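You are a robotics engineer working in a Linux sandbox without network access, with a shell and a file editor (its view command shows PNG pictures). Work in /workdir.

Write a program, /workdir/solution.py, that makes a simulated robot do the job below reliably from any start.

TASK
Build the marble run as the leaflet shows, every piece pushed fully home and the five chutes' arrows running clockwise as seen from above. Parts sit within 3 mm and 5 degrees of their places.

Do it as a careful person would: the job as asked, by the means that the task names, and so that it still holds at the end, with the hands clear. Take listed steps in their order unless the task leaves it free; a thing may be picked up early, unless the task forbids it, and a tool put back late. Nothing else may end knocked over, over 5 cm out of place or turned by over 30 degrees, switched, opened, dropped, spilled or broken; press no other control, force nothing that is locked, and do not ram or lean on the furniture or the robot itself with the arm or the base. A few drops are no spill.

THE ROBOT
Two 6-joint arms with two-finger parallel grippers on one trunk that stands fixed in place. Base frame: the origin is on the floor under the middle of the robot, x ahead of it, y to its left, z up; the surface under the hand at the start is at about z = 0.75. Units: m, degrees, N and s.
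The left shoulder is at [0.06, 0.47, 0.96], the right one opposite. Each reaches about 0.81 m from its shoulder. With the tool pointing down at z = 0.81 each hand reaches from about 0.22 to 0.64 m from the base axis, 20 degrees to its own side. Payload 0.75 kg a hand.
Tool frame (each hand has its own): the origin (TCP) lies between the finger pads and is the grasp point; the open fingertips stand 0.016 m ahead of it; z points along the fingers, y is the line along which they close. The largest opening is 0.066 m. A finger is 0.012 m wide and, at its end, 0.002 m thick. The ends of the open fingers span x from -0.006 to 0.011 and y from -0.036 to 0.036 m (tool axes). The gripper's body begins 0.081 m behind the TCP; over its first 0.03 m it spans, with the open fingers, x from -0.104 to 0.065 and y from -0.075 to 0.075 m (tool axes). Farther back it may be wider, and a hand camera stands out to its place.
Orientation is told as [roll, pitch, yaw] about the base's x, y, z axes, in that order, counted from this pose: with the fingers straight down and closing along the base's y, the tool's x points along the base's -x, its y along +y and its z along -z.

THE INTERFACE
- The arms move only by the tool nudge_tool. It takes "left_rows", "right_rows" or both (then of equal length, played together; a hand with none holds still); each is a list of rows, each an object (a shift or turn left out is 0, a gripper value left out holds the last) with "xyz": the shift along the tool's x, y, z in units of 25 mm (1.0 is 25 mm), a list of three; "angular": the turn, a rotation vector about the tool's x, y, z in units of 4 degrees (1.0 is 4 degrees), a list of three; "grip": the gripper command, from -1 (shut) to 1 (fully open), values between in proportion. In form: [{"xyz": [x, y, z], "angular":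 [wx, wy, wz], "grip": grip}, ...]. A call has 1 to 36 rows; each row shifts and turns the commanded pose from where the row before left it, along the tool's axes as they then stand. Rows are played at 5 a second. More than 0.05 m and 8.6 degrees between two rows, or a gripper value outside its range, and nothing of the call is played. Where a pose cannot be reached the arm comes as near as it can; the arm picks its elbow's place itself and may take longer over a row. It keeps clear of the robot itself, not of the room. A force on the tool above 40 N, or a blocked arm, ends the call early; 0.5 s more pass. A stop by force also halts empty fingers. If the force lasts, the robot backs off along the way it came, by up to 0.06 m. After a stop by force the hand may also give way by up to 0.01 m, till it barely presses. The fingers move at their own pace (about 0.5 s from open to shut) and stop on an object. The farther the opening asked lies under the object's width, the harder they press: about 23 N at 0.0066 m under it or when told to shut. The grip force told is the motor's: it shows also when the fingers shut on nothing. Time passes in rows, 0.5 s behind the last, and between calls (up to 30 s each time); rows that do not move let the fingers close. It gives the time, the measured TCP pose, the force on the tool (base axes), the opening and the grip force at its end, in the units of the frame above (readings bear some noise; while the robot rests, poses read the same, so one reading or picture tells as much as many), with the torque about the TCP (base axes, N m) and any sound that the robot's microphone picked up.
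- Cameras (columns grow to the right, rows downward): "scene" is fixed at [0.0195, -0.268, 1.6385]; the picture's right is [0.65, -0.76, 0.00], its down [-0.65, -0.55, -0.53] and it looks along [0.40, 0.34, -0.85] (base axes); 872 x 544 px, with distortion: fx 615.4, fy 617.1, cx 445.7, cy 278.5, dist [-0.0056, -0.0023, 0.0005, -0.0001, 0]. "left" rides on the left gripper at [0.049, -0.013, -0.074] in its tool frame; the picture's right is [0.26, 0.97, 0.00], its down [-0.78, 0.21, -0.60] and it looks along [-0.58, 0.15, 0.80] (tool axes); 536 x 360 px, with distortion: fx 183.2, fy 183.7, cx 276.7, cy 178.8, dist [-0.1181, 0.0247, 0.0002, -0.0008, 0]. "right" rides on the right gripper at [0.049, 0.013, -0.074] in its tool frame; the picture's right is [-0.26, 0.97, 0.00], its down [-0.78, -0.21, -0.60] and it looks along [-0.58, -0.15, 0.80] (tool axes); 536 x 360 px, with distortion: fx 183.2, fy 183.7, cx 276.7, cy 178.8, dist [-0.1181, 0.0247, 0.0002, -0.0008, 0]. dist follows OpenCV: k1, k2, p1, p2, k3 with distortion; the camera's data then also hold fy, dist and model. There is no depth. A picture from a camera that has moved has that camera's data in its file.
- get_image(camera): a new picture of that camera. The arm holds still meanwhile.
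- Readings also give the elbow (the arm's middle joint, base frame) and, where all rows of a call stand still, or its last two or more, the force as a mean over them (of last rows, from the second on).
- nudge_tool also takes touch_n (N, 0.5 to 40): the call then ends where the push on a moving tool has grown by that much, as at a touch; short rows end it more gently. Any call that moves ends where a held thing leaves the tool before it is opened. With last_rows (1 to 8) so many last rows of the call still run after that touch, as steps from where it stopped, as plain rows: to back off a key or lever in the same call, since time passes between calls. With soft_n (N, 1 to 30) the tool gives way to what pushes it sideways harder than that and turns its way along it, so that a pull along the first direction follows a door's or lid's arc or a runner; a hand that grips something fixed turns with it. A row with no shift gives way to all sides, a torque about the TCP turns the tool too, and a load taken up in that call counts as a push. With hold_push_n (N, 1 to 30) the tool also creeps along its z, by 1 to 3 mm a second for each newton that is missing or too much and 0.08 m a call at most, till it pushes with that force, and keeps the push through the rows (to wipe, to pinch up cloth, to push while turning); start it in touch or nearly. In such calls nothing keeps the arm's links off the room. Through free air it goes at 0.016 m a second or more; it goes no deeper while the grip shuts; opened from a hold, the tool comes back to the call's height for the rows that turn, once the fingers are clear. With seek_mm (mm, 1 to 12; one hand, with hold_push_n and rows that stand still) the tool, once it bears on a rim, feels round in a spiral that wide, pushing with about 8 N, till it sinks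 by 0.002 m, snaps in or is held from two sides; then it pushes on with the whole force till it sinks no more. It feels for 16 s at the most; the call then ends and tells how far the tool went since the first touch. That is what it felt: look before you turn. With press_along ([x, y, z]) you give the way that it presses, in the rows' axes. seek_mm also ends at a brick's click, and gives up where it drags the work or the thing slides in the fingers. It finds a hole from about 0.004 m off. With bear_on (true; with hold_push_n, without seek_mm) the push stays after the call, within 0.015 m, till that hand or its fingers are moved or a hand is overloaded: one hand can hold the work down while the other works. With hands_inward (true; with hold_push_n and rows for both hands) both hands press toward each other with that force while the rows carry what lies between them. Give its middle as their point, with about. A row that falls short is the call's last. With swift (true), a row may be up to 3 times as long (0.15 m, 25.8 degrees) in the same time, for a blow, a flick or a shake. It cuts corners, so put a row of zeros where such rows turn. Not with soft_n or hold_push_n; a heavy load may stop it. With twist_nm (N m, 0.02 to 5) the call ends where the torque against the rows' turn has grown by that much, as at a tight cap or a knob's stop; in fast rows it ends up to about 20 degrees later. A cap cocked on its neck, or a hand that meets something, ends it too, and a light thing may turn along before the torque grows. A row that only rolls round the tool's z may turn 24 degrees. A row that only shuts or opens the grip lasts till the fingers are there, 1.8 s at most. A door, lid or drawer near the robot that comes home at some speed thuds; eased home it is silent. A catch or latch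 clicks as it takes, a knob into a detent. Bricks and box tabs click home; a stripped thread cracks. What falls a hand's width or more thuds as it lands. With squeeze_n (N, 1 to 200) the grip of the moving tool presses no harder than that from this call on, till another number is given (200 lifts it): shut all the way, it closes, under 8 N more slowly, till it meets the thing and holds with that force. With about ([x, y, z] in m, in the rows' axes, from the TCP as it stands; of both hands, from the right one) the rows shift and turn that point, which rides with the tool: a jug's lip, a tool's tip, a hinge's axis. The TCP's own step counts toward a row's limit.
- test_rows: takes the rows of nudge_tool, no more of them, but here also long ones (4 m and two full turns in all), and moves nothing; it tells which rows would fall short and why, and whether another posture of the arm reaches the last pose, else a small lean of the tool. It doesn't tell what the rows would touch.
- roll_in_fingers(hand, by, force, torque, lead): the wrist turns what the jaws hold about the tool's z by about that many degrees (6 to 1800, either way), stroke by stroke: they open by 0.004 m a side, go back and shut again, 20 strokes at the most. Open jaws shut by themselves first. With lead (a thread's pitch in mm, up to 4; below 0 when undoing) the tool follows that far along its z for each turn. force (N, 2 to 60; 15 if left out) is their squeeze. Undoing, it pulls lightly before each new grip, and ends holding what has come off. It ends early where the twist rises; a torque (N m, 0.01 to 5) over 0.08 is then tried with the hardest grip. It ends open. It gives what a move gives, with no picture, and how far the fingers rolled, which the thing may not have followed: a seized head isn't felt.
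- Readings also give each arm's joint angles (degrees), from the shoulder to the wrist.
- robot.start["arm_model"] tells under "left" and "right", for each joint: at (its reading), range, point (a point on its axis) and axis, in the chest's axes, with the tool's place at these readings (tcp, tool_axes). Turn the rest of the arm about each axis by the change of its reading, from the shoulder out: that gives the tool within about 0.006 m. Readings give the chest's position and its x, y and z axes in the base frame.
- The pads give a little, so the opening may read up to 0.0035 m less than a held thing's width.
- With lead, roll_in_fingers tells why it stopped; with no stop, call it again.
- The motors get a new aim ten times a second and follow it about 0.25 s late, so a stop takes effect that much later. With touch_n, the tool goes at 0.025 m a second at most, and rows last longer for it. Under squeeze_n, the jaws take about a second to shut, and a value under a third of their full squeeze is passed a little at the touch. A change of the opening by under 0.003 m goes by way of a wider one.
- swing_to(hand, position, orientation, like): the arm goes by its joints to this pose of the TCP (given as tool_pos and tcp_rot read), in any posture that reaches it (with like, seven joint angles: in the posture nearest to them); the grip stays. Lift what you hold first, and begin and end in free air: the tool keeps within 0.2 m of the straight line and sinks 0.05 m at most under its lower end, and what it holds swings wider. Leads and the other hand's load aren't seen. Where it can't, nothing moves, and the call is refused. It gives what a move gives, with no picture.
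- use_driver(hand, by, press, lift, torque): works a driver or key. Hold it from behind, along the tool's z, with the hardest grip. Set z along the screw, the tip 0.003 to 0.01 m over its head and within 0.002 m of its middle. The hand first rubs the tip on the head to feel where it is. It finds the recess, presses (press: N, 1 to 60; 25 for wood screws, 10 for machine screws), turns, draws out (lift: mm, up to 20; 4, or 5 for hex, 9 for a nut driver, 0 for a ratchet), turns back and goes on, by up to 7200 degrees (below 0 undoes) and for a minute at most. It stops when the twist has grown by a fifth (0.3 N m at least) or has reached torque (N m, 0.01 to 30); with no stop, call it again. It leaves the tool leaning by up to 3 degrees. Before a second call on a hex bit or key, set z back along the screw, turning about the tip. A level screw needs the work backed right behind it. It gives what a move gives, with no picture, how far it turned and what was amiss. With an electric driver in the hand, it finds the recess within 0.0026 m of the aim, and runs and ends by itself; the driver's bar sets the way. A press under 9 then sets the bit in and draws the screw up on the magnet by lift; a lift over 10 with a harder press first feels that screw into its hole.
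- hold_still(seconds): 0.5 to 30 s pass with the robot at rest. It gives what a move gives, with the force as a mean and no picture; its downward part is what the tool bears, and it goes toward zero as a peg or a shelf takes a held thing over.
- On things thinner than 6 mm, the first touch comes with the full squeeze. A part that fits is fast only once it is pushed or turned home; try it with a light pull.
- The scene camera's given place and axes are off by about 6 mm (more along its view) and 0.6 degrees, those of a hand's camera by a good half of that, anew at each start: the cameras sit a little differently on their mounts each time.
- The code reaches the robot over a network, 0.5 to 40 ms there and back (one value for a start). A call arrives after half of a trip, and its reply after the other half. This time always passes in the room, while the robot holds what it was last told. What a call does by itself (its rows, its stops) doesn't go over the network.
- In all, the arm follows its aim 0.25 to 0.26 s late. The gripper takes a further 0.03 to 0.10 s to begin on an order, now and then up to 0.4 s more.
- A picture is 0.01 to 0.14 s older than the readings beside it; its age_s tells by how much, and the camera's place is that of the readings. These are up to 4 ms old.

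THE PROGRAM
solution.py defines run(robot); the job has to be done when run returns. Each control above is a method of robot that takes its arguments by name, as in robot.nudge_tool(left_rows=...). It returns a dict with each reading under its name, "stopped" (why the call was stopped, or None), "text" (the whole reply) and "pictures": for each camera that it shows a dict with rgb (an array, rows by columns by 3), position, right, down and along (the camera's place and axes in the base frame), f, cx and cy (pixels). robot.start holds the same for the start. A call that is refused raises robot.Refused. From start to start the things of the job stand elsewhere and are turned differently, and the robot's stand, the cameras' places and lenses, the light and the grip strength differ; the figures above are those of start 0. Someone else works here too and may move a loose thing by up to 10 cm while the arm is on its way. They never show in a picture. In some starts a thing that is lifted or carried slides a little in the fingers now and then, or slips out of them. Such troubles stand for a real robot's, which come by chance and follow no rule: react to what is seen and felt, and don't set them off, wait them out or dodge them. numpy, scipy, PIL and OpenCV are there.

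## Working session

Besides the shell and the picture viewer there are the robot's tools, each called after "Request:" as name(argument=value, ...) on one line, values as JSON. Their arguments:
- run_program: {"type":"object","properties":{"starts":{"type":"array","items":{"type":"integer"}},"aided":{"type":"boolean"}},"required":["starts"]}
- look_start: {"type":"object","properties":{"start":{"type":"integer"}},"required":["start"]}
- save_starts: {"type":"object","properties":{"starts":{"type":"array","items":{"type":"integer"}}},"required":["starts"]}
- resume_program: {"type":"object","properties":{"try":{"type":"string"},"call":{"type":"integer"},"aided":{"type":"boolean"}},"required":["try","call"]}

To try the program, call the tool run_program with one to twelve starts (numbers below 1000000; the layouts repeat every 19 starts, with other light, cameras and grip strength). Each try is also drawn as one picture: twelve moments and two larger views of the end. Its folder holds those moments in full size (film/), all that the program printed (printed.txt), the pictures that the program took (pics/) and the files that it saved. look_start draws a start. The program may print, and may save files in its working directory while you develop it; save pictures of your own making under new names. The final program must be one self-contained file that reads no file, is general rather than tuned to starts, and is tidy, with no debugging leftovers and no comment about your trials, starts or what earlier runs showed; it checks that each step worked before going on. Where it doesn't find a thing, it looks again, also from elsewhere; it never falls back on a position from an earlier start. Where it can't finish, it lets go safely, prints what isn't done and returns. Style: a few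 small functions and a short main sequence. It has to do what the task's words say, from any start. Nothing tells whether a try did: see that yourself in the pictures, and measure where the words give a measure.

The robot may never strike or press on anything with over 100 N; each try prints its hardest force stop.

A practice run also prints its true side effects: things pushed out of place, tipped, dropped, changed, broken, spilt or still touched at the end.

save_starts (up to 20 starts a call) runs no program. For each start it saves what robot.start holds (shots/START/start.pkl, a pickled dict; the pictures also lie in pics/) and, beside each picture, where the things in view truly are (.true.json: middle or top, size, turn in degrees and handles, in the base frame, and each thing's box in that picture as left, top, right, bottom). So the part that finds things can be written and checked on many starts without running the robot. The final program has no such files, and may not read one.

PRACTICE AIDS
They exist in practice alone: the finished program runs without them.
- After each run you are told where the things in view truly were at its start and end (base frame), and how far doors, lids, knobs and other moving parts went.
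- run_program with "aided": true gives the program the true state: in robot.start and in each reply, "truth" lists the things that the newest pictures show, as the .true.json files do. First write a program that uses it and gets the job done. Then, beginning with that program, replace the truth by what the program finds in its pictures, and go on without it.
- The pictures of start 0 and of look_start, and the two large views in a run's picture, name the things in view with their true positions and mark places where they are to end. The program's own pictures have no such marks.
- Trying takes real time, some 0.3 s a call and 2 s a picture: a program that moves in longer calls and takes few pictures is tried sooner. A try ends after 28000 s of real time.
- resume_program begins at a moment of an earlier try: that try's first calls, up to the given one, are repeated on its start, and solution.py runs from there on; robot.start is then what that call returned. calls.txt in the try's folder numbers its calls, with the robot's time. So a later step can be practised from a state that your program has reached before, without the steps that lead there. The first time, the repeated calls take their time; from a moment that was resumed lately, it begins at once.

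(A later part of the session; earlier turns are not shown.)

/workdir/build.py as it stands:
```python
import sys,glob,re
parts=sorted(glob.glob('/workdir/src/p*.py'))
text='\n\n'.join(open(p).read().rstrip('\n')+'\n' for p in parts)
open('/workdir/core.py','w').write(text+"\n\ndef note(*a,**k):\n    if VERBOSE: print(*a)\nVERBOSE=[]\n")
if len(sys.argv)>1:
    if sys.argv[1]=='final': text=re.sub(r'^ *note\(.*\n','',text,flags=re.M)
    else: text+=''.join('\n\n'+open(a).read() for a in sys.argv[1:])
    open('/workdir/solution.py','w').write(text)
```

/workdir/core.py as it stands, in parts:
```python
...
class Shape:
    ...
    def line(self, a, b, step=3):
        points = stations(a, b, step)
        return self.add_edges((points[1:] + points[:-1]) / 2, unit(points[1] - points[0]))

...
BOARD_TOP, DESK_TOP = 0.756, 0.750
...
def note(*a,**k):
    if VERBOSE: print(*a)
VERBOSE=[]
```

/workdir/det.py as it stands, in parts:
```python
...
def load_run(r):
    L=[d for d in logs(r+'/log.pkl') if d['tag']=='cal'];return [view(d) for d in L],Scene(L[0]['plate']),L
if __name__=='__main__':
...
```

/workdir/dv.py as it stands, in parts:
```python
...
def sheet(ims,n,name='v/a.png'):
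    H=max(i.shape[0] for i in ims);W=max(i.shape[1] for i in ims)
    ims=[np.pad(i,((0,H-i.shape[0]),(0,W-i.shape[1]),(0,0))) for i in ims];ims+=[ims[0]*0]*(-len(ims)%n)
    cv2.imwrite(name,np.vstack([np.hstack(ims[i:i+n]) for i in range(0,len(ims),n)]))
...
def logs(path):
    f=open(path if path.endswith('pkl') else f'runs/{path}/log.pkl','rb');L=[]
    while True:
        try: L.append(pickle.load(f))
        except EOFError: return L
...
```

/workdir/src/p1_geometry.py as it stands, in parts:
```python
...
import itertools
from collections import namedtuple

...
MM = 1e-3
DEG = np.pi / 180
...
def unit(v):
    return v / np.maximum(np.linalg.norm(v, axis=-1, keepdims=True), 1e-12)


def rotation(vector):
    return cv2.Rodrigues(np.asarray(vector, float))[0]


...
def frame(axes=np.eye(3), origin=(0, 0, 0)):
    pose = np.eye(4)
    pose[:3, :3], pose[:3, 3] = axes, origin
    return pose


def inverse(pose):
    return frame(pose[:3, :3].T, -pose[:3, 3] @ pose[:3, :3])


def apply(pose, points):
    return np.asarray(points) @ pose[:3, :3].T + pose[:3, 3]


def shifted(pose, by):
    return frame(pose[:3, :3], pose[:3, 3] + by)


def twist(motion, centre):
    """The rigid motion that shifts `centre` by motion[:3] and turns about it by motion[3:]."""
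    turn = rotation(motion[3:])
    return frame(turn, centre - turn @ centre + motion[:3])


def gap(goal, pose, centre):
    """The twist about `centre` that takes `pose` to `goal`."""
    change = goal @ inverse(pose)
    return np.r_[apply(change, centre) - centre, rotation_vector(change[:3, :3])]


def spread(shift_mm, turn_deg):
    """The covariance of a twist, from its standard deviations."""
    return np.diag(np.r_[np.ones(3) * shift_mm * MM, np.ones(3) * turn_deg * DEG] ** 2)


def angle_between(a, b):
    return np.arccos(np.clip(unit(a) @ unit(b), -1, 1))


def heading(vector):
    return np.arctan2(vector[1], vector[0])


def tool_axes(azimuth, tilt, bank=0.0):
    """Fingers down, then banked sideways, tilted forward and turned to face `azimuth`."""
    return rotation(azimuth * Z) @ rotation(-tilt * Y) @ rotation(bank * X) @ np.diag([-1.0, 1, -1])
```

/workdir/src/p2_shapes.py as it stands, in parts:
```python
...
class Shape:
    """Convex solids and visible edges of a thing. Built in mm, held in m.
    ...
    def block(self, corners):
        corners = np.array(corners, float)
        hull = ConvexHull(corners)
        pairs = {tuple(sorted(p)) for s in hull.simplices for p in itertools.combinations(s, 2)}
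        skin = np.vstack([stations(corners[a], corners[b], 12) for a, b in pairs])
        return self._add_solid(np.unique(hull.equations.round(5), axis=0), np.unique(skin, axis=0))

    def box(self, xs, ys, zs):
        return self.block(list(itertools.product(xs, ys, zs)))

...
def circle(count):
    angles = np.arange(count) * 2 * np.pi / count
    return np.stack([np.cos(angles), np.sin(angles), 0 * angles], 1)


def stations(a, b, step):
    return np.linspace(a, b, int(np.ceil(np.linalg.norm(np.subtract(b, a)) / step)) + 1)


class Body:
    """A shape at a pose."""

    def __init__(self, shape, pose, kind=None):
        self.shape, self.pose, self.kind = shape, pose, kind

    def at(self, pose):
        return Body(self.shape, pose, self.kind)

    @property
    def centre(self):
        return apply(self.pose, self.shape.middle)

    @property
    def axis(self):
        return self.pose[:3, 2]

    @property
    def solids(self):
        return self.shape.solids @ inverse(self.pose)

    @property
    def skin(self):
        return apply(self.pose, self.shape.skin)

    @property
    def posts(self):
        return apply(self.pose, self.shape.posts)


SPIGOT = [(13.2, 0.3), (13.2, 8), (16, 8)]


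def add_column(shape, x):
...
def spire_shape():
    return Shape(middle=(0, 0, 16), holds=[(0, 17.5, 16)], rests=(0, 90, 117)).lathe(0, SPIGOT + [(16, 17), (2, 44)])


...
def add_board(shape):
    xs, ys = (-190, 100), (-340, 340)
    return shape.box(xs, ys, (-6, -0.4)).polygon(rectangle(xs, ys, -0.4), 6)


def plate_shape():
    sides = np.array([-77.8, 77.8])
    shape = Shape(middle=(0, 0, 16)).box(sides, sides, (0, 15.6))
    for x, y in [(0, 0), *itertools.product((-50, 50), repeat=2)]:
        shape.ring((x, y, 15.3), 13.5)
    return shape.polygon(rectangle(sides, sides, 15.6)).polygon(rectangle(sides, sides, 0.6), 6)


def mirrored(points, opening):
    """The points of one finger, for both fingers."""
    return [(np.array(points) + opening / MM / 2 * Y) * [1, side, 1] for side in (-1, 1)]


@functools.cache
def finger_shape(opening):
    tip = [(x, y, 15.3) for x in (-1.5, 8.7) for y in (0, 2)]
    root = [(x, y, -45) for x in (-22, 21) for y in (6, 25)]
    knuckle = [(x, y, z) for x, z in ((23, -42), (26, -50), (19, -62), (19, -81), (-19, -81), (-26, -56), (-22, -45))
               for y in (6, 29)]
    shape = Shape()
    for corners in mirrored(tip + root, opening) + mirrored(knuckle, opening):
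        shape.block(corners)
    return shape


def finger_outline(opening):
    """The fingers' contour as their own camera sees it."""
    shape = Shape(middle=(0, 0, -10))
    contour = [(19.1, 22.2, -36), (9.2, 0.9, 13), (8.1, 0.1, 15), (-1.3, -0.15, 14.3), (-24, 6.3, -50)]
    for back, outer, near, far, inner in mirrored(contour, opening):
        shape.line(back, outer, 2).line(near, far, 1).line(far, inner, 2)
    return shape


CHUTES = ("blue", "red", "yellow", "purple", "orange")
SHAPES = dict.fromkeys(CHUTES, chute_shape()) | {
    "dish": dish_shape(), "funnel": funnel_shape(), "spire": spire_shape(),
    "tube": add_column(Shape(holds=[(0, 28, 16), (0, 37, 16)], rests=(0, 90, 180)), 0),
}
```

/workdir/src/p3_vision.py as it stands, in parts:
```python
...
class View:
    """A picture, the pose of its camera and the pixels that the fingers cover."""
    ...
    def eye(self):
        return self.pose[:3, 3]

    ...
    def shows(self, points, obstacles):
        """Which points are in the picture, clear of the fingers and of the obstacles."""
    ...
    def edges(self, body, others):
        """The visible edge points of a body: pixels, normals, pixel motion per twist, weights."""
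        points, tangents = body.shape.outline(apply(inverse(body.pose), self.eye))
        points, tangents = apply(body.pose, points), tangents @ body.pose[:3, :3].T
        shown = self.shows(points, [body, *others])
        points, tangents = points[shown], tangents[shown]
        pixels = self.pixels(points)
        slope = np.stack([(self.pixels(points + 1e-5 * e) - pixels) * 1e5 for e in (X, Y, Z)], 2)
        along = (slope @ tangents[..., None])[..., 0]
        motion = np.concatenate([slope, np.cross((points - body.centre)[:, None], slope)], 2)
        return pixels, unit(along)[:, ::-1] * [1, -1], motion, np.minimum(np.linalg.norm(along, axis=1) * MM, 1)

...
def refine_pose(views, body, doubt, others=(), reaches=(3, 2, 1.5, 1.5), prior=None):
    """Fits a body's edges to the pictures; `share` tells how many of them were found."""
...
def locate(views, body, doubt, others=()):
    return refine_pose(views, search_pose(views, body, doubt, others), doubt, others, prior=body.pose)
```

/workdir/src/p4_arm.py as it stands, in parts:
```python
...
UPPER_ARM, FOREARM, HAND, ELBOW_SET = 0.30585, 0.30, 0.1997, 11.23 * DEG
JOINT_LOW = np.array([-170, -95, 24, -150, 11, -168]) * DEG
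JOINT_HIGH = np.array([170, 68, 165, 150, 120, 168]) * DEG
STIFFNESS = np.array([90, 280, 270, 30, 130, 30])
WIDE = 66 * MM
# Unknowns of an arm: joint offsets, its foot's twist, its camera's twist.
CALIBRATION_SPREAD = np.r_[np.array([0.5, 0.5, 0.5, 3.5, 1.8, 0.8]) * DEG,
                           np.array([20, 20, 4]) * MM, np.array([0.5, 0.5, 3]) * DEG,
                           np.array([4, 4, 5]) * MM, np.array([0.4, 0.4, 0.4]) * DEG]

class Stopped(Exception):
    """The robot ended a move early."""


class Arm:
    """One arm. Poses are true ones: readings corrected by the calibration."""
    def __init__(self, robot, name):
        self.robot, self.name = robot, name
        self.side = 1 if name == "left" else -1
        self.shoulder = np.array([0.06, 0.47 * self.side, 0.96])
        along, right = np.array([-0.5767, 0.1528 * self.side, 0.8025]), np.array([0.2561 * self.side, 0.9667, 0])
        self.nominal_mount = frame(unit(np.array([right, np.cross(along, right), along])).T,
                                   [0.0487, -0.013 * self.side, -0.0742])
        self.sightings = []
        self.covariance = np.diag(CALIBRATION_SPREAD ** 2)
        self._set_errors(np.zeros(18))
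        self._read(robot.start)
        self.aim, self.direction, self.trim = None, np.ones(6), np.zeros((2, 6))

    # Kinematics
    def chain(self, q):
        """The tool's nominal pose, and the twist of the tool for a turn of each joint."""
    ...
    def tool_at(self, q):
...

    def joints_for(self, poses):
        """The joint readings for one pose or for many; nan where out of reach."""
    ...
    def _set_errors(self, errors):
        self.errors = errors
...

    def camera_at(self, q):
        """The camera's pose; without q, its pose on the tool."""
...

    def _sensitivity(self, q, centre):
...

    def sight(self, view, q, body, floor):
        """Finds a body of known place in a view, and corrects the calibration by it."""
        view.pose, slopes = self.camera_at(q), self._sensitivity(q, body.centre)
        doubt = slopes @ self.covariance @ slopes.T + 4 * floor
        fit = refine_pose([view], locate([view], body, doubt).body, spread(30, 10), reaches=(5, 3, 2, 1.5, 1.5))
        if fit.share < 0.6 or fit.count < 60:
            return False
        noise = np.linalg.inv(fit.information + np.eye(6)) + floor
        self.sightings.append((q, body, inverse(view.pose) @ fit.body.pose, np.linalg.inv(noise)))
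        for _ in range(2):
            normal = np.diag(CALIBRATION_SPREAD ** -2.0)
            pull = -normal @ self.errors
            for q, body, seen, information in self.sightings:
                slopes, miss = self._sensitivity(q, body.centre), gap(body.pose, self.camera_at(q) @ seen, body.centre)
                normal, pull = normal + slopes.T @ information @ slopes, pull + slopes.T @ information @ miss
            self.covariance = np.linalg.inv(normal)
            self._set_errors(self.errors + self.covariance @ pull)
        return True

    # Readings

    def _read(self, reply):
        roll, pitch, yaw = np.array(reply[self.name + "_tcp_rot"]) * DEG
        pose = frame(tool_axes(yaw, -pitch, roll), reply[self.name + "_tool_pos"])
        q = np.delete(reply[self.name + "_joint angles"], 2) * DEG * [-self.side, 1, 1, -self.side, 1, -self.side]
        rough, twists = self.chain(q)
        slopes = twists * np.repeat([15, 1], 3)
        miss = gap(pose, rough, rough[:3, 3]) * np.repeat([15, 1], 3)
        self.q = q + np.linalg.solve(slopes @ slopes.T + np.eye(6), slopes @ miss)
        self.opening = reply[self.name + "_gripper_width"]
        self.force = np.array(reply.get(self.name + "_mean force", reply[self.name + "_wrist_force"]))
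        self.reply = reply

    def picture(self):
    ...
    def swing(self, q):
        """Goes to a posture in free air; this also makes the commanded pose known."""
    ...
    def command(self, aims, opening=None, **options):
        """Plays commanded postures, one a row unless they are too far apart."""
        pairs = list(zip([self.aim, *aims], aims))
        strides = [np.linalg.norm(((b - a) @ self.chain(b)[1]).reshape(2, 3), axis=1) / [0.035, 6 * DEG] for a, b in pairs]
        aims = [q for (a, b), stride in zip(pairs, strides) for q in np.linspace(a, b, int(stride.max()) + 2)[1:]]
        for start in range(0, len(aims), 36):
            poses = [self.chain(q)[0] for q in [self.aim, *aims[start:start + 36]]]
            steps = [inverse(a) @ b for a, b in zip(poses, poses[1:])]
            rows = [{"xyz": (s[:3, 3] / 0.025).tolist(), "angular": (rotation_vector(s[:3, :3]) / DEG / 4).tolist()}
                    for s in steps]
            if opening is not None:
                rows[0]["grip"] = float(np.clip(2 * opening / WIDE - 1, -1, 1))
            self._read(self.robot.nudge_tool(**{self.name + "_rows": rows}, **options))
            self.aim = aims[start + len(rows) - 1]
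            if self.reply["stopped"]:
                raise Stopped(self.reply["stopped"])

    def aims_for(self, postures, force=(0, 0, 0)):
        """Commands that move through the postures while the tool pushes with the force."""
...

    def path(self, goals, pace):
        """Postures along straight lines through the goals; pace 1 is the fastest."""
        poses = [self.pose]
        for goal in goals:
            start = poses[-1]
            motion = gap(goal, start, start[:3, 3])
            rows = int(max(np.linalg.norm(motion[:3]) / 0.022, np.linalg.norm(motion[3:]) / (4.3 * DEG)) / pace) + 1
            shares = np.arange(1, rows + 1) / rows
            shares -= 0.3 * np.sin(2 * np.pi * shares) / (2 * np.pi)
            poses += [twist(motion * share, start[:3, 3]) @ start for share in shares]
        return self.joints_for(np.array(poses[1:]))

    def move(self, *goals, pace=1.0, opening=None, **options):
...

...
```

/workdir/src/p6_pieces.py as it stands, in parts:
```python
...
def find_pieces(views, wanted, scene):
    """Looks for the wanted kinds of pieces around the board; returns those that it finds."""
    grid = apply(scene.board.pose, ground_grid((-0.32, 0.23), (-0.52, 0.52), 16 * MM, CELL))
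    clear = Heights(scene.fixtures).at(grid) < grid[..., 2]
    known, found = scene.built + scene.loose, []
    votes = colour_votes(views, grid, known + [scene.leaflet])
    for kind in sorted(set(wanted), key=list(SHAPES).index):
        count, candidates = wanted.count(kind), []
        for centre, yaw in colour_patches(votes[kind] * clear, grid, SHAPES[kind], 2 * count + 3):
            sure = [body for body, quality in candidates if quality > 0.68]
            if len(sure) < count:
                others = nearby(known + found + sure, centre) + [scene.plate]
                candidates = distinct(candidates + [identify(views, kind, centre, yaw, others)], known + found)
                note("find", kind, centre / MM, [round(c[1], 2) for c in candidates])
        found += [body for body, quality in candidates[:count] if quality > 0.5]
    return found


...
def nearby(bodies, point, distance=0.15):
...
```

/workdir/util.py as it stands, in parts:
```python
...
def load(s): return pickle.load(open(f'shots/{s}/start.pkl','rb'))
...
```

View /workdir/v/a.png

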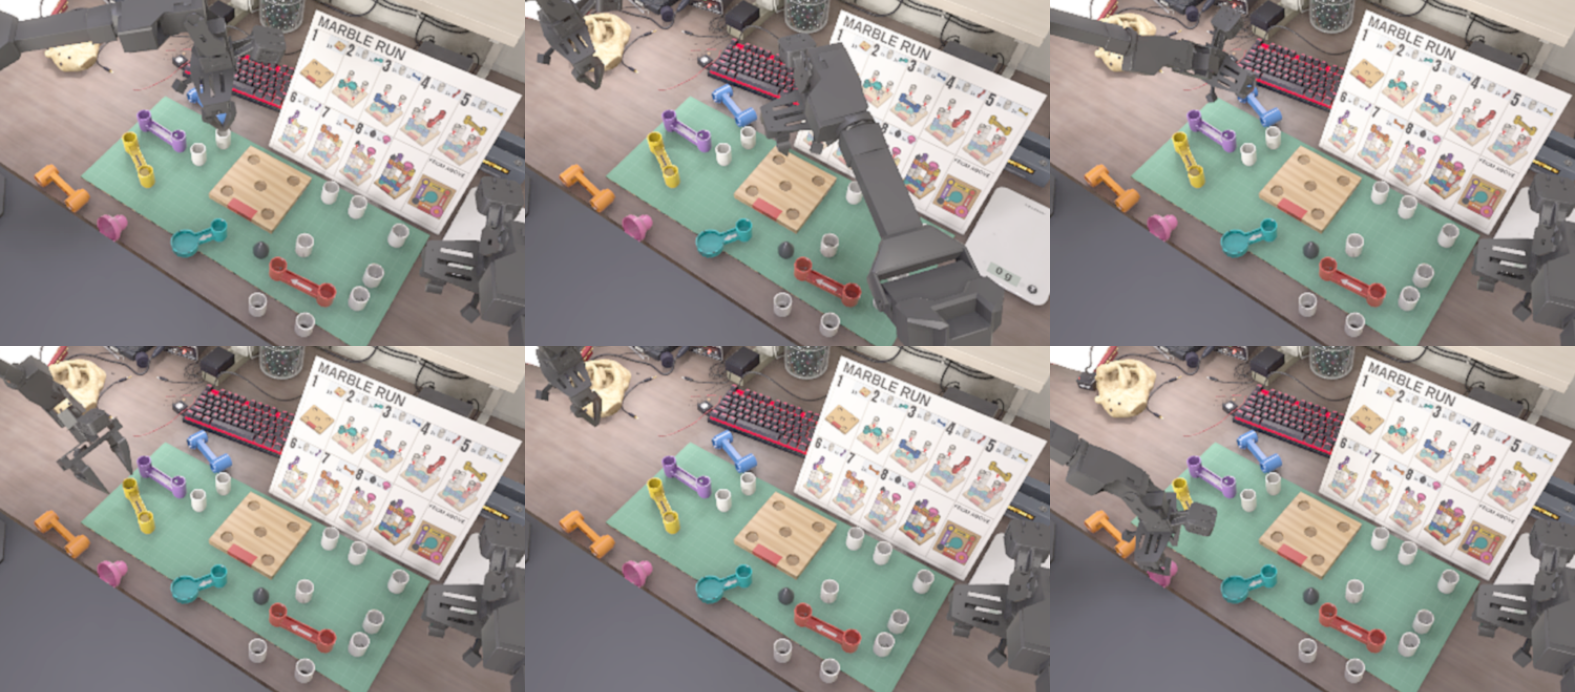

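```bash
cd /workdir; export OMP_NUM_THREADS=1; python - <<'E'
p='src/p2_shapes.py';s=open(p).read()
s=s.replace('''SPIGOT = [''','''class Assembly:
    """Several bodies taken as one shape."""

    def __init__(self, bodies, middle):
        self.bodies, self.middle = bodies, middle
        self.solids = np.vstack([body.solids for body in bodies])

    def outline(self, eye):
        return [np.vstack(rows) for rows in zip(*(body.outline(eye) for body in self.bodies))]


SPIGOT = [''',1)
s=s.replace('''        return apply(self.pose, self.shape.posts)
''','''        return apply(self.pose, self.shape.posts)

    def outline(self, eye):
        points, tangents = self.shape.outline(apply(inverse(self.pose), eye))
        return apply(self.pose, points), tangents @ self.pose[:3, :3].T
''')
s=s.replace('''def finger_outline(opening):''','''@functools.cache
def finger_points(opening):
    tip = [(x, y, 16) for x in (-2, 9) for y in (0, 2.5)]
    root, back = ([(x, y, z) for x in (-23, 23) for y in (6, 27)] for z in (-45, -81))
    return np.vstack(mirrored(np.vstack([*np.linspace(tip, root, 11), *np.linspace(root, back, 3)]), opening)) * MM


def lattice(xs, ys, zs, step=20):
    return np.array(list(itertools.product(*(stations(*ends, step) for ends in (xs, ys, zs))))) * MM


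def finger_outline(opening):''')
s=s.replace('''CHUTES = ("blue"''','''# The hand behind the fingers: camera, mast, rail and motor.
HAND_POINTS = np.vstack([
    lattice((32, 65), (-30, 30), (-66, -66)), lattice((-104, -44), (-30, 30), (-81, -135), 28),
    lattice((65, 65), (-30, 30), (-85, -105)), lattice((-28, 28), (-75, 75), (-81, -105), 28),
    lattice((-40, 40), (-40, 40), (-125, -230), 40)])
CHUTES = ("blue"''')
s=s.replace("rests=(0, 90, 117)","rests=(0, 90, 118)")
open(p,'w').write(s)

p='src/p3_vision.py';s=open(p).read()
s=s.replace('''        points, tangents = body.shape.outline(apply(inverse(body.pose), self.eye))
        points, tangents = apply(body.pose, points), tangents @ body.pose[:3, :3].T
''','''        points, tangents = body.outline(self.eye)
''')
open(p,'w').write(s)

p='src/p1_geometry.py';s=open(p).read()
s=s.replace('''def shifted(pose, by):
    return frame(pose[:3, :3], pose[:3, 3] + by)
''','''def apply_each(poses, points):
    return points @ poses[:, :3, :3].transpose(0, 2, 1) + poses[:, None, :3, 3]


def shifted(pose, by):
    return frame(origin=by) @ pose
''')
open(p,'w').write(s)

p='src/p4_arm.py';s=open(p).read()
s=s.replace("[170, 68, 165, 150, 120, 168]","[170, 68, 150, 150, 120, 168]")
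s=s.replace('''class Stopped(Exception):
    """The robot ended a move early."""''','''class Setback(Exception):
    """A step didn't work out.\"\"\"''')
s=s.replace('''WIDE = 66 * MM
''','''REST = np.array([0, -2, 102, 0, 80, 0]) * DEG
WIDE = 66 * MM
''')
s=s.replace('''    @property
    def pose(self):''','''    def forearm(self, postures):
        """Points under the forearm, for each of the postures."""
        waist, lean, bend = postures.T[:3, :, None, None] + self.errors[:3, None, None, None]
        along, across, _ = lattice((60, 300), (-40, 40), (0, 0), 40).T[:, :, None]
        out = np.cos(waist) * X + np.sin(waist) * Y
        elbow = UPPER_ARM * (np.sin(lean + ELBOW_SET) * out + np.cos(lean + ELBOW_SET) * Z)
        points = elbow + along * (np.sin(lean + bend) * out + np.cos(lean + bend) * Z) + across * np.cross(Z, out)
        return apply(self.foot, self.shoulder + points - 0.04 * Z)

    @property
    def pose(self):''')
s=s.replace("self.sightings = []","self.sightings = {}")
a=s.index("    def sight(self");b=s.index("    # Readings")
s=s[:a]+'''    def sight(self, view, q, body, floor):
        """Finds a body of known place in a view, and corrects the calibration by it."""
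        if self.sightings.pop(view, None):
            self._recalibrate()
        view.pose, slopes = self.camera_at(q), self._sensitivity(q, body.centre)
        doubt = slopes @ self.covariance @ slopes.T + 16 * floor
        fit = refine_pose([view], locate([view], body, doubt).body, spread(30, 10), reaches=(5, 3, 2, 1.5, 1.5))
        if fit.share > 0.6 and fit.count > 60:
            noise = np.linalg.inv(fit.information + np.eye(6)) + floor
            self.sightings[view] = q, body, inverse(view.pose) @ fit.body.pose, np.linalg.inv(noise)
            self._recalibrate()

    def _recalibrate(self):
        for lenient in (True, False):
            normal = np.diag(CALIBRATION_SPREAD ** -2.0)
            pull = -normal @ self.errors
            for q, body, seen, information in self.sightings.values():
                slopes, miss = self._sensitivity(q, body.centre), gap(body.pose, self.camera_at(q) @ seen, body.centre)
                weighted = slopes.T @ information / (1 if lenient else 1 + miss @ information @ miss / 60)
                normal, pull = normal + weighted @ slopes, pull + weighted @ miss
            self.covariance = np.linalg.inv(normal)
            self._set_errors(self.errors + self.covariance @ pull)

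'''+s[b:]
s=s.replace("self.aim, self.direction, self.trim = None, np.ones(6), np.zeros((2, 6))","self.aim, self.direction, self.trim = None, np.ones(6), np.zeros((2, 6))\n        self.load = None")
s=s.replace('''        self.force = np.array(reply.get(self.name + "_mean force", reply[self.name + "_wrist_force"]))
        self.reply = reply
''','''        self.stopped = reply.get("stopped")
''')
s=s.replace('''            if self.reply["stopped"]:
                raise Stopped(self.reply["stopped"])
''','''            if self.stopped or abs(self.aim - self.q).max() > 6 * DEG:
                reason = self.stopped or "the arm fell short"
                self.swing(self.q)
                raise Setback(reason)
''')
a=s.index("    def path(self")
s=s[:a]+'''    def strides(self, start, end, length, angle):
        """Into how many steps of at most this length and angle a move has to be cut."""
        motion = (end - start) @ self.chain((start + end) / 2)[1]
        return int(max(np.linalg.norm(motion[:3]) / length, np.linalg.norm(motion[3:]) / angle,
                       abs(end - start).max() / angle / 1.5)) + 1

    def follow(self, waypoints, pace=1.0, opening=None, **options):
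        """Moves through postures, slowing at each, and learns from what it misses the last by."""
        postures = []
        for start, end in itertools.pairwise([self.q, *waypoints]):
            shares = np.linspace(0, 1, self.strides(start, end, 0.02 * pace, 4 * DEG * pace) + 1)[1:]
            postures += list(start + np.outer(shares - 0.1 * np.sin(2 * np.pi * shares), end - start))
        self.command(self.aims_for(postures), opening, **options)
        self.trim += 0.5 * np.array([self.direction > 0, self.direction < 0]) * (postures[-1] - self.q)
        self.trim = self.trim.clip(-0.6 * DEG, 0.6 * DEG)

    def posture(self, pose):
        if self.leeway(pose) < -6 * DEG:
            raise Setback("a pose is out of reach")
        return self.joints_for(pose)

    def ease_to(self, *poses):
        """A short, slow move."""
        self.follow([self.posture(pose) for pose in poses], pace=0.25, touch_n=30)

    def press(self, pose, newtons):
        """Moves toward a pose where the tool may meet something, and bears down there."""
        self.command(self.aims_for([self.posture(pose)] * 2, -newtons * Z), touch_n=30)

    def grip(self, opening):
        self.command([self.aim] * 2, opening)

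    @property
    def held(self):
        return self.load.at(self.pose @ self.load.pose)
'''
s=s.replace('''        pairs = list(zip([self.aim, *aims], aims))
        strides = [np.linalg.norm(((b - a) @ self.chain(b)[1]).reshape(2, 3), axis=1) / [0.035, 6 * DEG] for a, b in pairs]
        aims = [q for (a, b), stride in zip(pairs, strides) for q in np.linspace(a, b, int(stride.max()) + 2)[1:]]
''','''        aims = [q for a, b in itertools.pairwise([self.aim, *aims])
                for q in np.linspace(a, b, self.strides(a, b, 0.04, 7 * DEG) + 1)[1:]]
''')
open(p,'w').write(s)
E
cat > src/p7_scene.py <<'E'
# --------------------------------------------------------------------- scene

STOREY, SOCKET = 36 * MM, 8 * MM
FRONT_LEFT, FRONT_RIGHT, BACK_LEFT, BACK_RIGHT, MIDDLE = (-50, 50), (-50, -50), (50, 50), (50, -50), (0, 0)
# The leaflet's steps, one for each storey: the pieces with their sockets, from an arrow's tail to its head.
LEAFLET = [
    [("tube", BACK_LEFT), ("tube", BACK_RIGHT), ("dish", FRONT_LEFT, MIDDLE), ("tube", FRONT_RIGHT)],
    [("tube", BACK_LEFT), ("tube", BACK_RIGHT), ("blue", FRONT_RIGHT, FRONT_LEFT)],
    [("tube", BACK_LEFT), ("red", BACK_RIGHT, FRONT_RIGHT), ("tube", FRONT_LEFT)],
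    [("yellow", BACK_LEFT, BACK_RIGHT), ("tube", FRONT_LEFT), ("tube", FRONT_RIGHT)],
    [("purple", FRONT_LEFT, BACK_LEFT), ("tube", FRONT_RIGHT)],
    [("orange", FRONT_RIGHT, FRONT_LEFT)],
    [("spire", FRONT_LEFT), ("funnel", FRONT_RIGHT)],
]
SEATS = [Body(SHAPES[kind], frame(rotation(heading(np.subtract(sockets[-1], sockets[0])) * Z),
                                  np.r_[sockets[0], 0] * MM + (SOCKET + storey * STOREY) * Z)
              @ frame(origin=-SHAPES[kind].posts[0]), kind)
         for storey, step in enumerate(LEAFLET) for kind, *sockets in step]


class Heights:
    """A map of how high things stand. All that lies above it is free."""

    ORIGIN, STEP, SIZE = np.array([0.0, -0.7]), 2 * MM, np.array([450, 720])
    MARGINS_MM = np.array([0, 2, 4, 8, 12, 20])

    def __init__(self, bodies):
        tops = np.full(self.SIZE, DESK_TOP, np.float32)
        for body in bodies:
            window, footprint = self.footprint(body)
            np.maximum(tops[window], footprint, out=tops[window])
        discs = [cv2.getStructuringElement(cv2.MORPH_ELLIPSE, (margin + 1,) * 2) for margin in self.MARGINS_MM[1:]]
        self.maps = np.array([cv2.dilate(tops, disc).ravel() for disc in discs])

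    @classmethod
    def cells(cls, points):
        return ((points[..., :2] - cls.ORIGIN) / cls.STEP + 0.5).astype(int).clip(0, cls.SIZE - 1)

    @classmethod
    @functools.lru_cache(80)
    def footprint(cls, body):
        cells = cls.cells(body.skin)
        window = tuple(slice(low, high + 1) for low, high in zip(cells.min(0), cells.max(0)))
        xy, tops = np.moveaxis(np.mgrid[window], 0, -1) * cls.STEP + cls.ORIGIN, 0
        for planes in body.solids:
            planes = np.unique(planes, axis=0)
            rises = planes[:, 2] + 1e-9
            levels = -(xy @ planes[:, :2].T + planes[:, 3] - 0.3 * MM) / rises
            top = levels[..., rises > 0].min(-1)
            tops = np.maximum(tops, np.where(top >= levels[..., rises < 0].max(-1), top, 0))
        return window, tops.astype(np.float32)

    def around(self, points):
        """For each margin, the height of what stands that near to each point."""
        return self.maps.take(self.cells(points) @ [self.SIZE[1], 1], axis=1)

    def clearance(self, clouds):
        """The free distance, up to the widest margin, around each cloud of points."""
        above = (clouds[..., 2].astype(np.float32) - self.around(clouds)).min(-1)
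        return above.clip(self.MARGINS_MM[:-1, None] * MM, self.MARGINS_MM[-1] * MM).min(0)


class Scene:
    """Where the tower, the loose pieces and the things around them are."""

    def __init__(self, plate, robot_base):
        leaflet = Shape().block([(x, y, z) for x, z in ((109, -6), (109, 6), (290, 262), (307, 262), (307, -6))
                                 for y in (-355, 53)])
        desk_things = Shape().box((180, 330), (50, 500), (-6, 22)).box((30, 330), (-600, -370), (-6, 18))
        trunk = Shape().box((-180, 180), (-600, 600), (700, 840))
        for y in (-470, 470):
            trunk.box((-40, 150), (y - 100, y + 100), (700, 920))
        self.board, self.leaflet = Body(add_board(Shape()), plate), Body(leaflet, plate)
        self.fixtures = [self.board, self.leaflet, Body(desk_things, plate), Body(trunk, robot_base)]
        self.tower, self.loose = [Body(plate_shape(), plate)], []
        self.bad_poses = []

    @property
    def plate(self):
        return self.tower[0]

    @property
    def open_seats(self):
        return [seat.at(self.plate.pose @ seat.pose) for seat in SEATS[len(self.tower) - 1:]]

    @property
    def missing(self):
        """The kinds of the pieces that are still needed and whose places aren't known."""
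        return list((Counter(b.kind for b in self.open_seats) - Counter(b.kind for b in self.loose)).elements())

    def others(self, body):
        return [other for other in nearby(self.tower + self.loose, body.centre, 0.2) if other is not body]

    def heights(self, without=None):
        return Heights([body for body in self.fixtures + self.tower + self.loose if body is not without])

    def move_tower(self, motion):
        """Follows the part of a motion that slides the plate on the board."""
        pose = motion @ self.plate.pose
        slide = frame(rotation(heading(pose[:, 0]) * Z), (*pose[:2, 3], BOARD_TOP)) @ inverse(self.plate.pose)
        self.tower = [body.at(slide @ body.pose) for body in self.tower]
E
cat > src/p8_plan.py <<'E'
# ------------------------------------------------------------------ planning

PINCH = np.array([3.5, 0, 7]) * MM
FINGER_GAP, HOVER = 6.5 * MM, 32 * MM
TILTS = np.array([0, 10, 20, 28, 35, 41, 47, 53, 62, 75, 90, 110, 135]) * DEG
TILTS = np.r_[-TILTS[:0:-1], TILTS]
AZIMUTHS = np.arange(24) * 15 * DEG
REGRASP_COST = 4.0

Move = namedtuple("Move", "arm piece grip opening goal final")


@functools.cache
def grips(shape):
    """Tool poses in a piece's frame, by hold, tilt and azimuth."""
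    turns = np.array([[frame(tool_axes(azimuth, tilt)) for azimuth in AZIMUTHS] for tilt in TILTS])
    return np.array([shifted(turns @ frame(origin=-PINCH), (x, 0, z)) for x, z, _ in shape.holds])


def opening_for(shape):
    return min(2 * (shape.holds[0, 2] + FINGER_GAP), WIDE)


def shortfall(value, least, enough):
    """A cost that grows from 0 to 1 as a value sinks to its least, and is endless below that."""
    return np.where(value < least - 1e-6, np.inf, ((enough - value) / (enough - least)).clip(0))


def crowding(poses, opening, heights):
    """The cost of how near the open hand comes to things."""
    costs = 2 * shortfall(heights.clearance(apply_each(poses, finger_points(opening))), 2 * MM, 4 * MM)
    free = np.isfinite(costs)
    costs[free] += 3 * shortfall(heights.clearance(apply_each(poses[free], HAND_POINTS)), 4 * MM, 16 * MM)
    return costs


@functools.cache
def own_crowding(shape, up):
    """For each grip, the cost of the piece itself being in the way of a hand from above."""
    upright = rotation(unit(np.cross(up, Z) + 1e-6 * X) * angle_between(np.array(up), Z))
    body = Body(shape, frame(upright, (0.45, 0, 1.2)))
    poses = body.pose @ grips(shape)
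    costs, downward = np.full(poses.shape[:3], np.inf), poses[..., 2, 2] < 0.1
    costs[downward] = crowding(poses[downward], opening_for(shape), Heights([body])) / 4
    return costs + 0.4 * (shape.holds[:, 1, None, None] > shape.holds[0, 1])


def grip_costs(arm, body, heights, bad_poses):
    """How awkward each grip on a piece is for an arm; endless where it can't be had."""
    poses = body.pose @ grips(body.shape)
    costs = own_crowding(body.shape, tuple(body.pose[2, :3].round(1))) + 1 + poses[..., 2, 2]
    left = np.isfinite(costs)
    leeway = np.minimum(arm.leeway(poses[left]), arm.leeway(shifted(poses[left], 0.06 * Z)))
    costs[left] += 3 * shortfall(leeway, 0, 18 * DEG) ** 2
    left = np.isfinite(costs)
    costs[left] += crowding(poses[left], opening_for(body.shape), heights)
    costs[left] += 3 * shortfall(heights.clearance(arm.forearm(arm.joints_for(poses[left]))), 8 * MM, 20 * MM)
    for bad in bad_poses:
        costs[left] += 3 * np.exp(-(((poses[left] - bad) * [1.5, 1.5, 1.5, 25]) ** 2).sum((1, 2)))
    return costs


@functools.cache
def sight_costs(arm, shape):
    """For each grip, how poorly the hand's camera would see the spigots and their sockets."""
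    view = View(arm.robot.start["pictures"][arm.name], arm.mount, Body(finger_shape(2 * shape.holds[0, 2]), np.eye(4)))
    pieces = np.linalg.inv(grips(shape)).reshape(-1, 4, 4)
    costs = ((abs(TILTS[:, None] + 33 * DEG) - 60 * DEG) / (25 * DEG)) ** 2
    for post, height in itertools.product(shape.posts, (-8, 26)):
        points = apply_each(pieces, post + (16 * circle(8) + height * Z) * MM)
        unseen = 1 - np.array([view.shows(ring, []).mean() for ring in points])
        costs = costs + (4 if height < 0 else 2) * unseen.reshape(grips(shape).shape[:3]) ** 2
    return costs


def stopovers(piece, scene, heights, count=140):
    """Poses on free parts of the board in which a piece can be put down to be gripped anew."""
    shape, random, found = piece.shape, np.random.default_rng(0), []
    rolls = [0] if piece.axis[2] > 0.7 else [0, *shape.rests[abs(np.sin(shape.rests)) > 0.5]]
    for roll in rolls * (4000 // len(rolls)):
        axes = rotation(random.uniform(-np.pi, np.pi) * Z) @ rotation(roll * X)
        spot = np.r_[random.uniform((-0.17, -0.32), (0.08, 0.32)), -(shape.skin @ axes[2]).min()]
        body, skin = piece.at(scene.board.pose @ frame(axes, spot)), apply(frame(axes, spot), shape.skin)
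        on_board = (abs(skin[skin[:, 2] < 3 * MM, :2] - (-0.045, 0)) < (0.14, 0.335)).all()
        if on_board and heights.around(body.skin)[3].max() < BOARD_TOP + 2 * MM:
            found.append(body)
            if len(found) == count:
                break
    return found


def plan_move(arms, scene, seat):
    """The first move of the cheapest way to get a piece into a seat; None if there is no way."""
    def table(bodies, heights):
        return np.array([[grip_costs(arm, body, heights, scene.bad_poses) for arm in arms] for body in bodies])

    def any_spin(costs):
        return costs.min(-1, keepdims=True) + 0 * AZIMUTHS if seat.shape.round else costs

    pieces, heights = [piece for piece in scene.loose if piece.kind == seat.kind], scene.heights()
    if not pieces:
        return None
    picking, goals = table(pieces, heights), [seat]
    onward = table(goals, heights) + [sight_costs(arm, seat.shape) for arm in arms]
    for regrasps in range(3):
        if (picking + any_spin(onward.min(0))).min() < (regrasps + 1.5) * REGRASP_COST:
            break
        if not regrasps:
            heights = scene.heights(without=pieces[0]) if len(pieces) == 1 else heights
            goals += stopovers(min(pieces, key=lambda piece: piece.axis[2]), scene, heights)
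            between = table(goals, heights)[1:]
        rest = (between + any_spin(onward.min(0))).min((1, 2, 3, 4), keepdims=True)
        onward = np.vstack([onward[:1], between + rest + REGRASP_COST])
    totals = picking + any_spin(onward.min(0))
    if np.isinf(totals.min()):
        return None
    piece, arm, hold, tilt, azimuth = np.unravel_index(totals.argmin(), totals.shape)
    goal = any_spin(onward)[:, arm, hold, tilt, azimuth].argmin()
    ring = grips(seat.shape)[hold, tilt]
    spin = ring[onward[goal, arm, hold, tilt].argmin() if seat.shape.round else azimuth] @ inverse(ring[azimuth])
    note("plan", seat.kind, arms[arm].name, "cost %.1f" % totals.min(), "pick %.1f" % picking[piece, arm, hold, tilt, azimuth], "hold", hold, "tilt %.0f" % (TILTS[tilt] / DEG), "az", azimuth * 15, "from", (pieces[piece].centre / MM).round(), "up %.1f" % pieces[piece].axis[2], *(["SEAT"] if goal == 0 else ["to", (goals[goal].centre / MM).round(), "up %.1f" % goals[goal].axis[2]]))
    return Move(arms[arm], pieces[piece], ring[azimuth], opening_for(seat.shape), goals[goal].pose @ spin, goal == 0)


def ladder(arm, q):
    """Postures that lift the tool straight up, as far as the arm can."""
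    rungs = [q]
    for height in (20, 40, 65, 90, 130, 170, 210, 250, 290):
        pose = shifted(arm.tool_at(q), height * MM * Z)
        if arm.leeway(pose) < -4 * DEG or abs(arm.joints_for(pose) - rungs[-1]).max() > 35 * DEG:
            break
        rungs.append(arm.joints_for(pose))
    return rungs


def path_clearance(arm, waypoints, heights):
    postures = np.vstack([np.linspace(a, b, arm.strides(a, b, 0.015, 6 * DEG) + 1) for a, b in itertools.pairwise(waypoints)])
    points = [HAND_POINTS, *([arm.load.skin[::3], finger_points(round(arm.opening, 3))] if arm.load else [finger_points(0.05)])]
    clouds = apply_each(np.array([arm.tool_at(q) for q in postures]), np.vstack(points))
    return heights.clearance(np.hstack([clouds, arm.forearm(postures)])).min()


def plan_route(arm, goal, heights):
    """Postures that lead up, across and down to the goal posture, clear of all things."""
    routes = []
    ups, downs = ladder(arm, arm.q), ladder(arm, goal)
    for i, j in itertools.product(range(len(ups)), range(len(downs))):
        middle, lift = (ups[i] + downs[j]) / 2, np.eye(6)[1] * DEG
        for detour, via in ((0, []), (3.5, [middle - 8 * lift]), (7.5, [middle - 22 * lift]), (12.5, [REST])):
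            routes.append((i + j + detour, ups[:i], [ups[i], *via, downs[j]], downs[:j][::-1]))
    best, best_cost = None, np.inf
    for length, up, across, down in sorted(routes, key=lambda route: route[0]):
        if length >= best_cost:
            break
        cost = length + 16 * shortfall(path_clearance(arm, across, heights), 4 * MM, 20 * MM)
        if cost < best_cost:
            best, best_cost = up + across + down, cost
    if best is None:
        raise Setback("no free way")
    return best[1:]
E
python - <<'E'
p='/workdir/src/p1_geometry.py';s=open(p).read()
s=s.replace("from collections import namedtuple","from collections import Counter, namedtuple");open(p,'w').write(s)
p='/workdir/src/p6_pieces.py';s=open(p).read()
s=s.replace("Heights(scene.fixtures).at(grid) <","Heights(scene.fixtures).around(grid)[0] <").replace("scene.built + scene.loose","scene.tower[1:] + scene.loose");open(p,'w').write(s)
p='/workdir/src/p2_shapes.py';s=open(p).read()
s=s.replace("rests=(0, 90, 118)","rests=(0, 118)");open(p,'w').write(s)
p='/workdir/det.py';s=open(p).read()
s=s.replace("Scene(L[0]['plate'])","Scene(L[0]['plate'],twist(L[0]['errors'][6:12],np.array([.06,.47,.96])))");open(p,'w').write(s)
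E
cat > pl.py <<'E'
from dv import *
import glob,sys,time,core
from util import load
VERBOSE.append(1)
class R: start=load(0)
for r in sorted(glob.glob('runs/'+sys.argv[1])):
    L=[d for d in logs(r+'/log.pkl') if d['tag']=='cal']
    arms=[Arm(R,h) for h in ('left','right')]
    for a in arms: a._set_errors([d for d in L if d['arm']==a.name][0]['errors']);a.q=REST
    sc=Scene(L[0]['plate'],arms[0].foot);sc.loose=[Body(SHAPES[k],p,k) for k,p in pickle.load(open(r+'/found.pkl','rb'))]
    t=time.process_time();print('=====',r,apply(inverse(arms[0].foot),sc.plate.pose[:3,3]));n=0;tr=0;out=[]
    if len(sys.argv)<3: core.note=lambda *a:out.append(a)
    while sc.open_seats and n<50:
        seat=sc.open_seats[0];m=plan_move(arms,sc,seat);n+=1
        if m is None: print('NO PLAN',seat.kind,len(sc.tower),[(p.centre,p.axis) for p in sc.loose if p.kind==seat.kind][:2]);sc.tower.append(seat);sc.loose.remove([p for p in sc.loose if p.kind==seat.kind][0]);continue
        a=m.arm;t1=time.process_time()
        try:
            for o in arms:
                if o is not a and o.q is not REST: plan_route(o,REST,sc.heights());o.q=REST
            w=plan_route(a,a.posture(shifted(m.piece.pose@m.grip,HOVER*Z)),sc.heights())
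            a.q=a.posture(m.piece.pose@m.grip);a.load=m.piece.at(inverse(m.grip));a.opening=.031
            w2=plan_route(a,a.posture(shifted(m.goal@m.grip,HOVER*Z)),sc.heights(m.piece))
        except Setback as e: print('   ROUTE',e,seat.kind,len(sc.tower),a.load)
        tr+=time.process_time()-t1
        a.q=a.posture(shifted(m.goal@m.grip,HOVER*Z));a.load=None;sc.loose.remove(m.piece)
        if m.final: sc.tower.append(seat)
        else: sc.loose.append(m.piece.at(m.goal))
    print(' '.join(f"{a[1][:3]}{a[2][0].upper()}{a[3][5:]}/{a[7][5:]}{'' if a[-1]=='SEAT' else '>'}" for a in out))
    print('moves',n,'cpu %.0f'%(time.process_time()-t),'routes %.0f'%tr)
E
python build.py; python pl.py 012_start0 v
```

```text
===== runs/012_start0 [0.51 0.14 0.75]
plan tube left cost 0.3 pick 0.1 hold 0 tilt 20 az 195 from [364. 406. 779.] up 1.0 SEAT
plan tube left cost 0.5 pick 0.1 hold 0 tilt 28 az 120 from [635. 287. 773.] up 1.0 SEAT
plan dish left cost 0.4 pick 0.1 hold 0 tilt 20 az 0 from [388. 102. 774.] up 1.0 SEAT
plan tube left cost 0.3 pick 0.1 hold 0 tilt 20 az 60 from [ 311. -122.  772.] up 1.0 SEAT
plan tube left cost 1.4 pick 0.9 hold 0 tilt 35 az 90 from [ 348. -188.  778.] up 1.0 SEAT
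plan tube left cost 2.7 pick 1.4 hold 0 tilt 47 az 120 from [538. -94. 778.] up 1.0 SEAT
plan blue left cost 0.4 pick 0.1 hold 1 tilt 20 az 180 from [517. 253. 778.] up 1.0 SEAT
plan tube left cost 3.9 pick 0.4 hold 1 tilt -90 az 90 from [290.  30. 766.] up -0.0 SEAT
plan red left cost 0.3 pick 0.1 hold 1 tilt 20 az 180 from [383. -82. 779.] up 1.0 SEAT
plan tube right cost 4.3 pick 0.0 hold 0 tilt 0 az 0 from [ 490. -175.  779.] up 1.0 to [386. -59. 778.] up 1.0
plan tube left cost 0.3 pick 0.1 hold 0 tilt 20 az 180 from [386. -59. 778.] up 1.0 SEAT
plan yellow left cost 0.3 pick 0.1 hold 0 tilt 20 az 0 from [441. 360. 778.] up 1.0 SEAT
plan tube right cost 5.8 pick 0.9 hold 1 tilt 62 az 180 from [ 588. -183.  779.] up 1.0 SEAT
plan tube right cost 1.1 pick 0.3 hold 0 tilt 41 az 240 from [ 595. -133.  778.] up 1.0 SEAT
plan purple left cost 0.3 pick 0.1 hold 0 tilt 20 az 0 from [506. 367. 777.] up 1.0 SEAT
plan tube right cost 1.2 pick 0.4 hold 0 tilt 41 az 165 from [588. -82. 778.] up 1.0 SEAT
plan orange left cost 0.3 pick 0.1 hold 1 tilt 20 az 180 from [342. 252. 779.] up 1.0 SEAT
plan spire left cost 0.6 pick 0.2 hold 0 tilt 28 az 165 from [445. -85. 773.] up 1.0 SEAT
plan funnel left cost 0.5 pick 0.2 hold 0 tilt 35 az 0 from [406. 229. 784.] up 1.0 SEAT

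moves 19 cpu 8 routes 3
```

```bash
cd /workdir; export OMP_NUM_THREADS=1; python - <<'E'
p='src/p8_plan.py';s=open(p).read()
s=s.replace("costs = ((abs(TILTS[:, None] + 33 * DEG) - 60 * DEG) / (25 * DEG)) ** 2","costs = ((abs(TILTS[:, None] + 33 * DEG) - 60 * DEG) / (22 * DEG)) ** 2 + 6 * (TILTS[:, None] < 0)")
s=s.replace("(regrasps + 1.5)","(regrasps + 1.2)")
open(p,'w').write(s)
E
python build.py; (python pl.py '012_start[0-9]' > d1.txt &  python pl.py '01[23]_start1[1-9]' > d2.txt; wait); cat d1.txt d2.txt
```

```text
===== runs/012_start0 [0.51 0.14 0.75]
tubL0.3/20 tubL0.5/28 disL0.4/20 tubL0.4/20 tubL1.5/35 tubL2.8/47 bluL0.4/20 tubR4.5/20> tubL0.3/20 redL0.3/20 tubR4.4/0> tubL0.3/20 yelL0.3/20 tubR4.6/28> tubL0.3/20 tubR1.3/41 purL0.3/20 tubL6.3/-90> tubL2.3/53 oraL0.3/20 spiL0.6/28 funL0.5/35
moves 22 cpu 11 routes 4
===== runs/012_start1 [ 0.57 -0.01  0.76]
tubL2.4/41 tubR1.6/35 disL1.4/28 tubR0.3/20 tubL1.8/41 tubR1.1/35 bluL5.1/28> bluR0.8/20 tubL1.5/41 redR0.3/20 tubR0.8/35 yelL5.5/47 tubR1.4/41 tubR6.2/-47> tubR0.3/20 purL5.1/0> purL1.1/35 tubL6.4/-90> tubL2.4/47 oraL2.3/47 spiR1.7/47 funL3.6/53
moves 22 cpu 13 routes 4
===== runs/012_start2 [ 0.53 -0.01  0.75]
NO PLAN tube 15 [(array([0.64, 0.11, 0.77]), array([ 0.97,  0.26, -0.02]))]
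tubL1.2/35 tubR0.5/28 disR1.4/35 tubR0.5/20 tubL0.9/35 tubR0.5/28 bluL4.5/10> bluL0.5/20 tubL1.4/35 redR0.5/20 tubR0.5/28 yelL3.7/35 tubR0.5/28 tubR0.8/35 purL4.6/0> purL0.6/28 oraL1.8/35 spiR1.0/35 funR0.7/28
moves 20 cpu 10 routes 2
===== runs/012_start4 [ 0.47 -0.06  0.75]
NO PLAN tube 15 [(array([0.61, 0.04, 0.77]), array([ 1.  , -0.01, -0.02]))]
tubR0.6/28 tubR0.3/20 disR1.3/28 tubR0.3/20 tubR0.5/28 tubR0.3/20 bluL4.3/0> bluR0.3/20 tubR0.5/28 redR1.2/28 tubR0.3/20 yelL4.5/0> yelR0.5/28 tubR0.3/20 tubR0.6/20 purL0.7/28 oraL1.2/35 spiR0.5/28 funR3.7/35
moves 20 cpu 11 routes 3
===== runs/012_start9 [ 0.52 -0.03  0.75]
tubL1.2/35 tubR0.6/28 disL0.4/20 tubR0.3/20 tubL1.5/35 tubR0.5/28 bluL1.2/28 tubR1.6/41 redR0.3/20 tubR0.5/28 yelL4.4/47 tubR0.5/28 tubL4.2/47 purL0.8/28 tubR6.4/-110> tubR2.3/53 oraL0.8/35 spiR1.2/41 funR0.2/28
moves 19 cpu 5 routes 2
===== runs/012_start11 [0.48 0.04 0.75]
tubL0.3/20 tubR0.5/28 disL1.2/10 tubL0.3/20 tubL0.9/35 tubR0.5/28 bluL0.4/20 tubR2.0/47 redR0.5/20 tubR0.6/28 yelL0.5/28 tubR0.8/35 tubR0.5/20 purL0.9/10 tubR0.8/35 oraL0.8/10 spiR13.2/-135> spiR7.1/75 funL0.5/35
moves 19 cpu 7 routes 3
===== runs/012_start12 [0.51 0.08 0.76]
tubL0.3/20 tubL1.0/35 disL0.8/20 tubL0.4/20 tubL0.5/20 tubR1.9/41 bluL0.3/20 tubR4.3/0> tubL0.3/20 redR1.4/35 tubR2.2/47 yelL0.7/28 tubR2.3/47 tubR1.3/41 purL0.3/20 tubL6.4/-110> tubL2.3/53 oraL0.3/20 spiL0.5/20 funL0.5/35
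moves 20 cpu 8 routes 4
===== runs/012_start13 [ 0.51 -0.03  0.75]
tubL1.2/35 tubR0.6/28 disR3.0/28 tubR0.3/20 tubL1.3/35 tubR0.5/28 bluL4.4/0> bluR0.3/20 tubR1.6/41 redR0.3/20 tubR0.5/28 yelL5.5/0> yelR1.5/35 tubR0.5/28 tubR0.8/35 purL0.6/28 tubL3.2/47 oraL0.8/35 spiR1.2/41 funL6.1/62
moves 20 cpu 10 routes 3
===== runs/012_start14 [0.48 0.04 0.76]
NO PLAN orange 16 [(array([0.22, 0.35, 0.77]), array([-1.  ,  0.09,  0.01]))]
tubL0.3/20 tubR0.6/28 disL1.4/35 tubL0.3/20 tubL0.4/20 tubR0.5/28 bluL14.8/90> bluL9.3/62> bluL0.7/20 tubR2.0/47 redR0.5/20 tubR0.5/28 yelL0.5/28 tubR0.8/35 tubR0.5/20 purL0.3/20 tubR0.8/35 spiL0.5/28 funL7.5/75> funL3.0/35
moves 21 cpu 10 routes 3
===== runs/013_start14 [0.48 0.04 0.77]
NO PLAN orange 16 [(array([0.22, 0.35, 0.77]), array([-1.  ,  0.09,  0.  ]))]
tubL0.3/20 tubR0.6/28 disL1.4/35 tubL0.3/20 tubL0.4/20 tubR0.5/28 bluL16.9/90> bluL9.0/62> bluL0.7/20 tubR2.0/47 redR0.5/20 tubR0.6/28 yelL0.5/28 tubR0.8/35 tubR0.5/20 purL0.3/20 tubR0.8/35 spiL0.5/28 funL7.5/75> funL3.0/35
moves 21 cpu 10 routes 3
===== runs/013_start15 [ 0.51 -0.08  0.76]
tubR1.2/35 tubR0.4/20 disL0.5/28 tubR0.3/20 tubR0.9/35 tubR0.3/20 bluL4.7/28> bluR0.3/20 tubR0.8/35 redR0.3/20 tubR0.3/20 yelL5.1/28> yelR0.8/35 tubR0.3/20 tubR0.8/35 purL1.0/35 tubL2.9/53 oraL2.3/47 spiR0.5/28 funR1.7/20
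moves 20 cpu 9 routes 3
```

```bash
cd /workdir; export OMP_NUM_THREADS=1; python - <<'E'
from util import *
from dv import sheet
ims=[]
for s in (14,33):
    p=load(s)['pictures']['scene']
    im=top(p,0.833,0.0016,(-0.1,0.4),(-0.3,0.7));im=(255*(im/255.)**.5).astype(np.uint8)
    for x in (0.1,0.15,0.2): cv2.line(im,(0,int((.4-x)/.0016)),(700,int((.4-x)/.0016)),(0,255,255),1)
    for y in (.37,.47): cv2.line(im,(int((.7-y)/.0016),0),(int((.7-y)/.0016),400),(0,255,255),1)
    ims.append(im)
sheet(ims,2)
E
```

```text
(no output)
```

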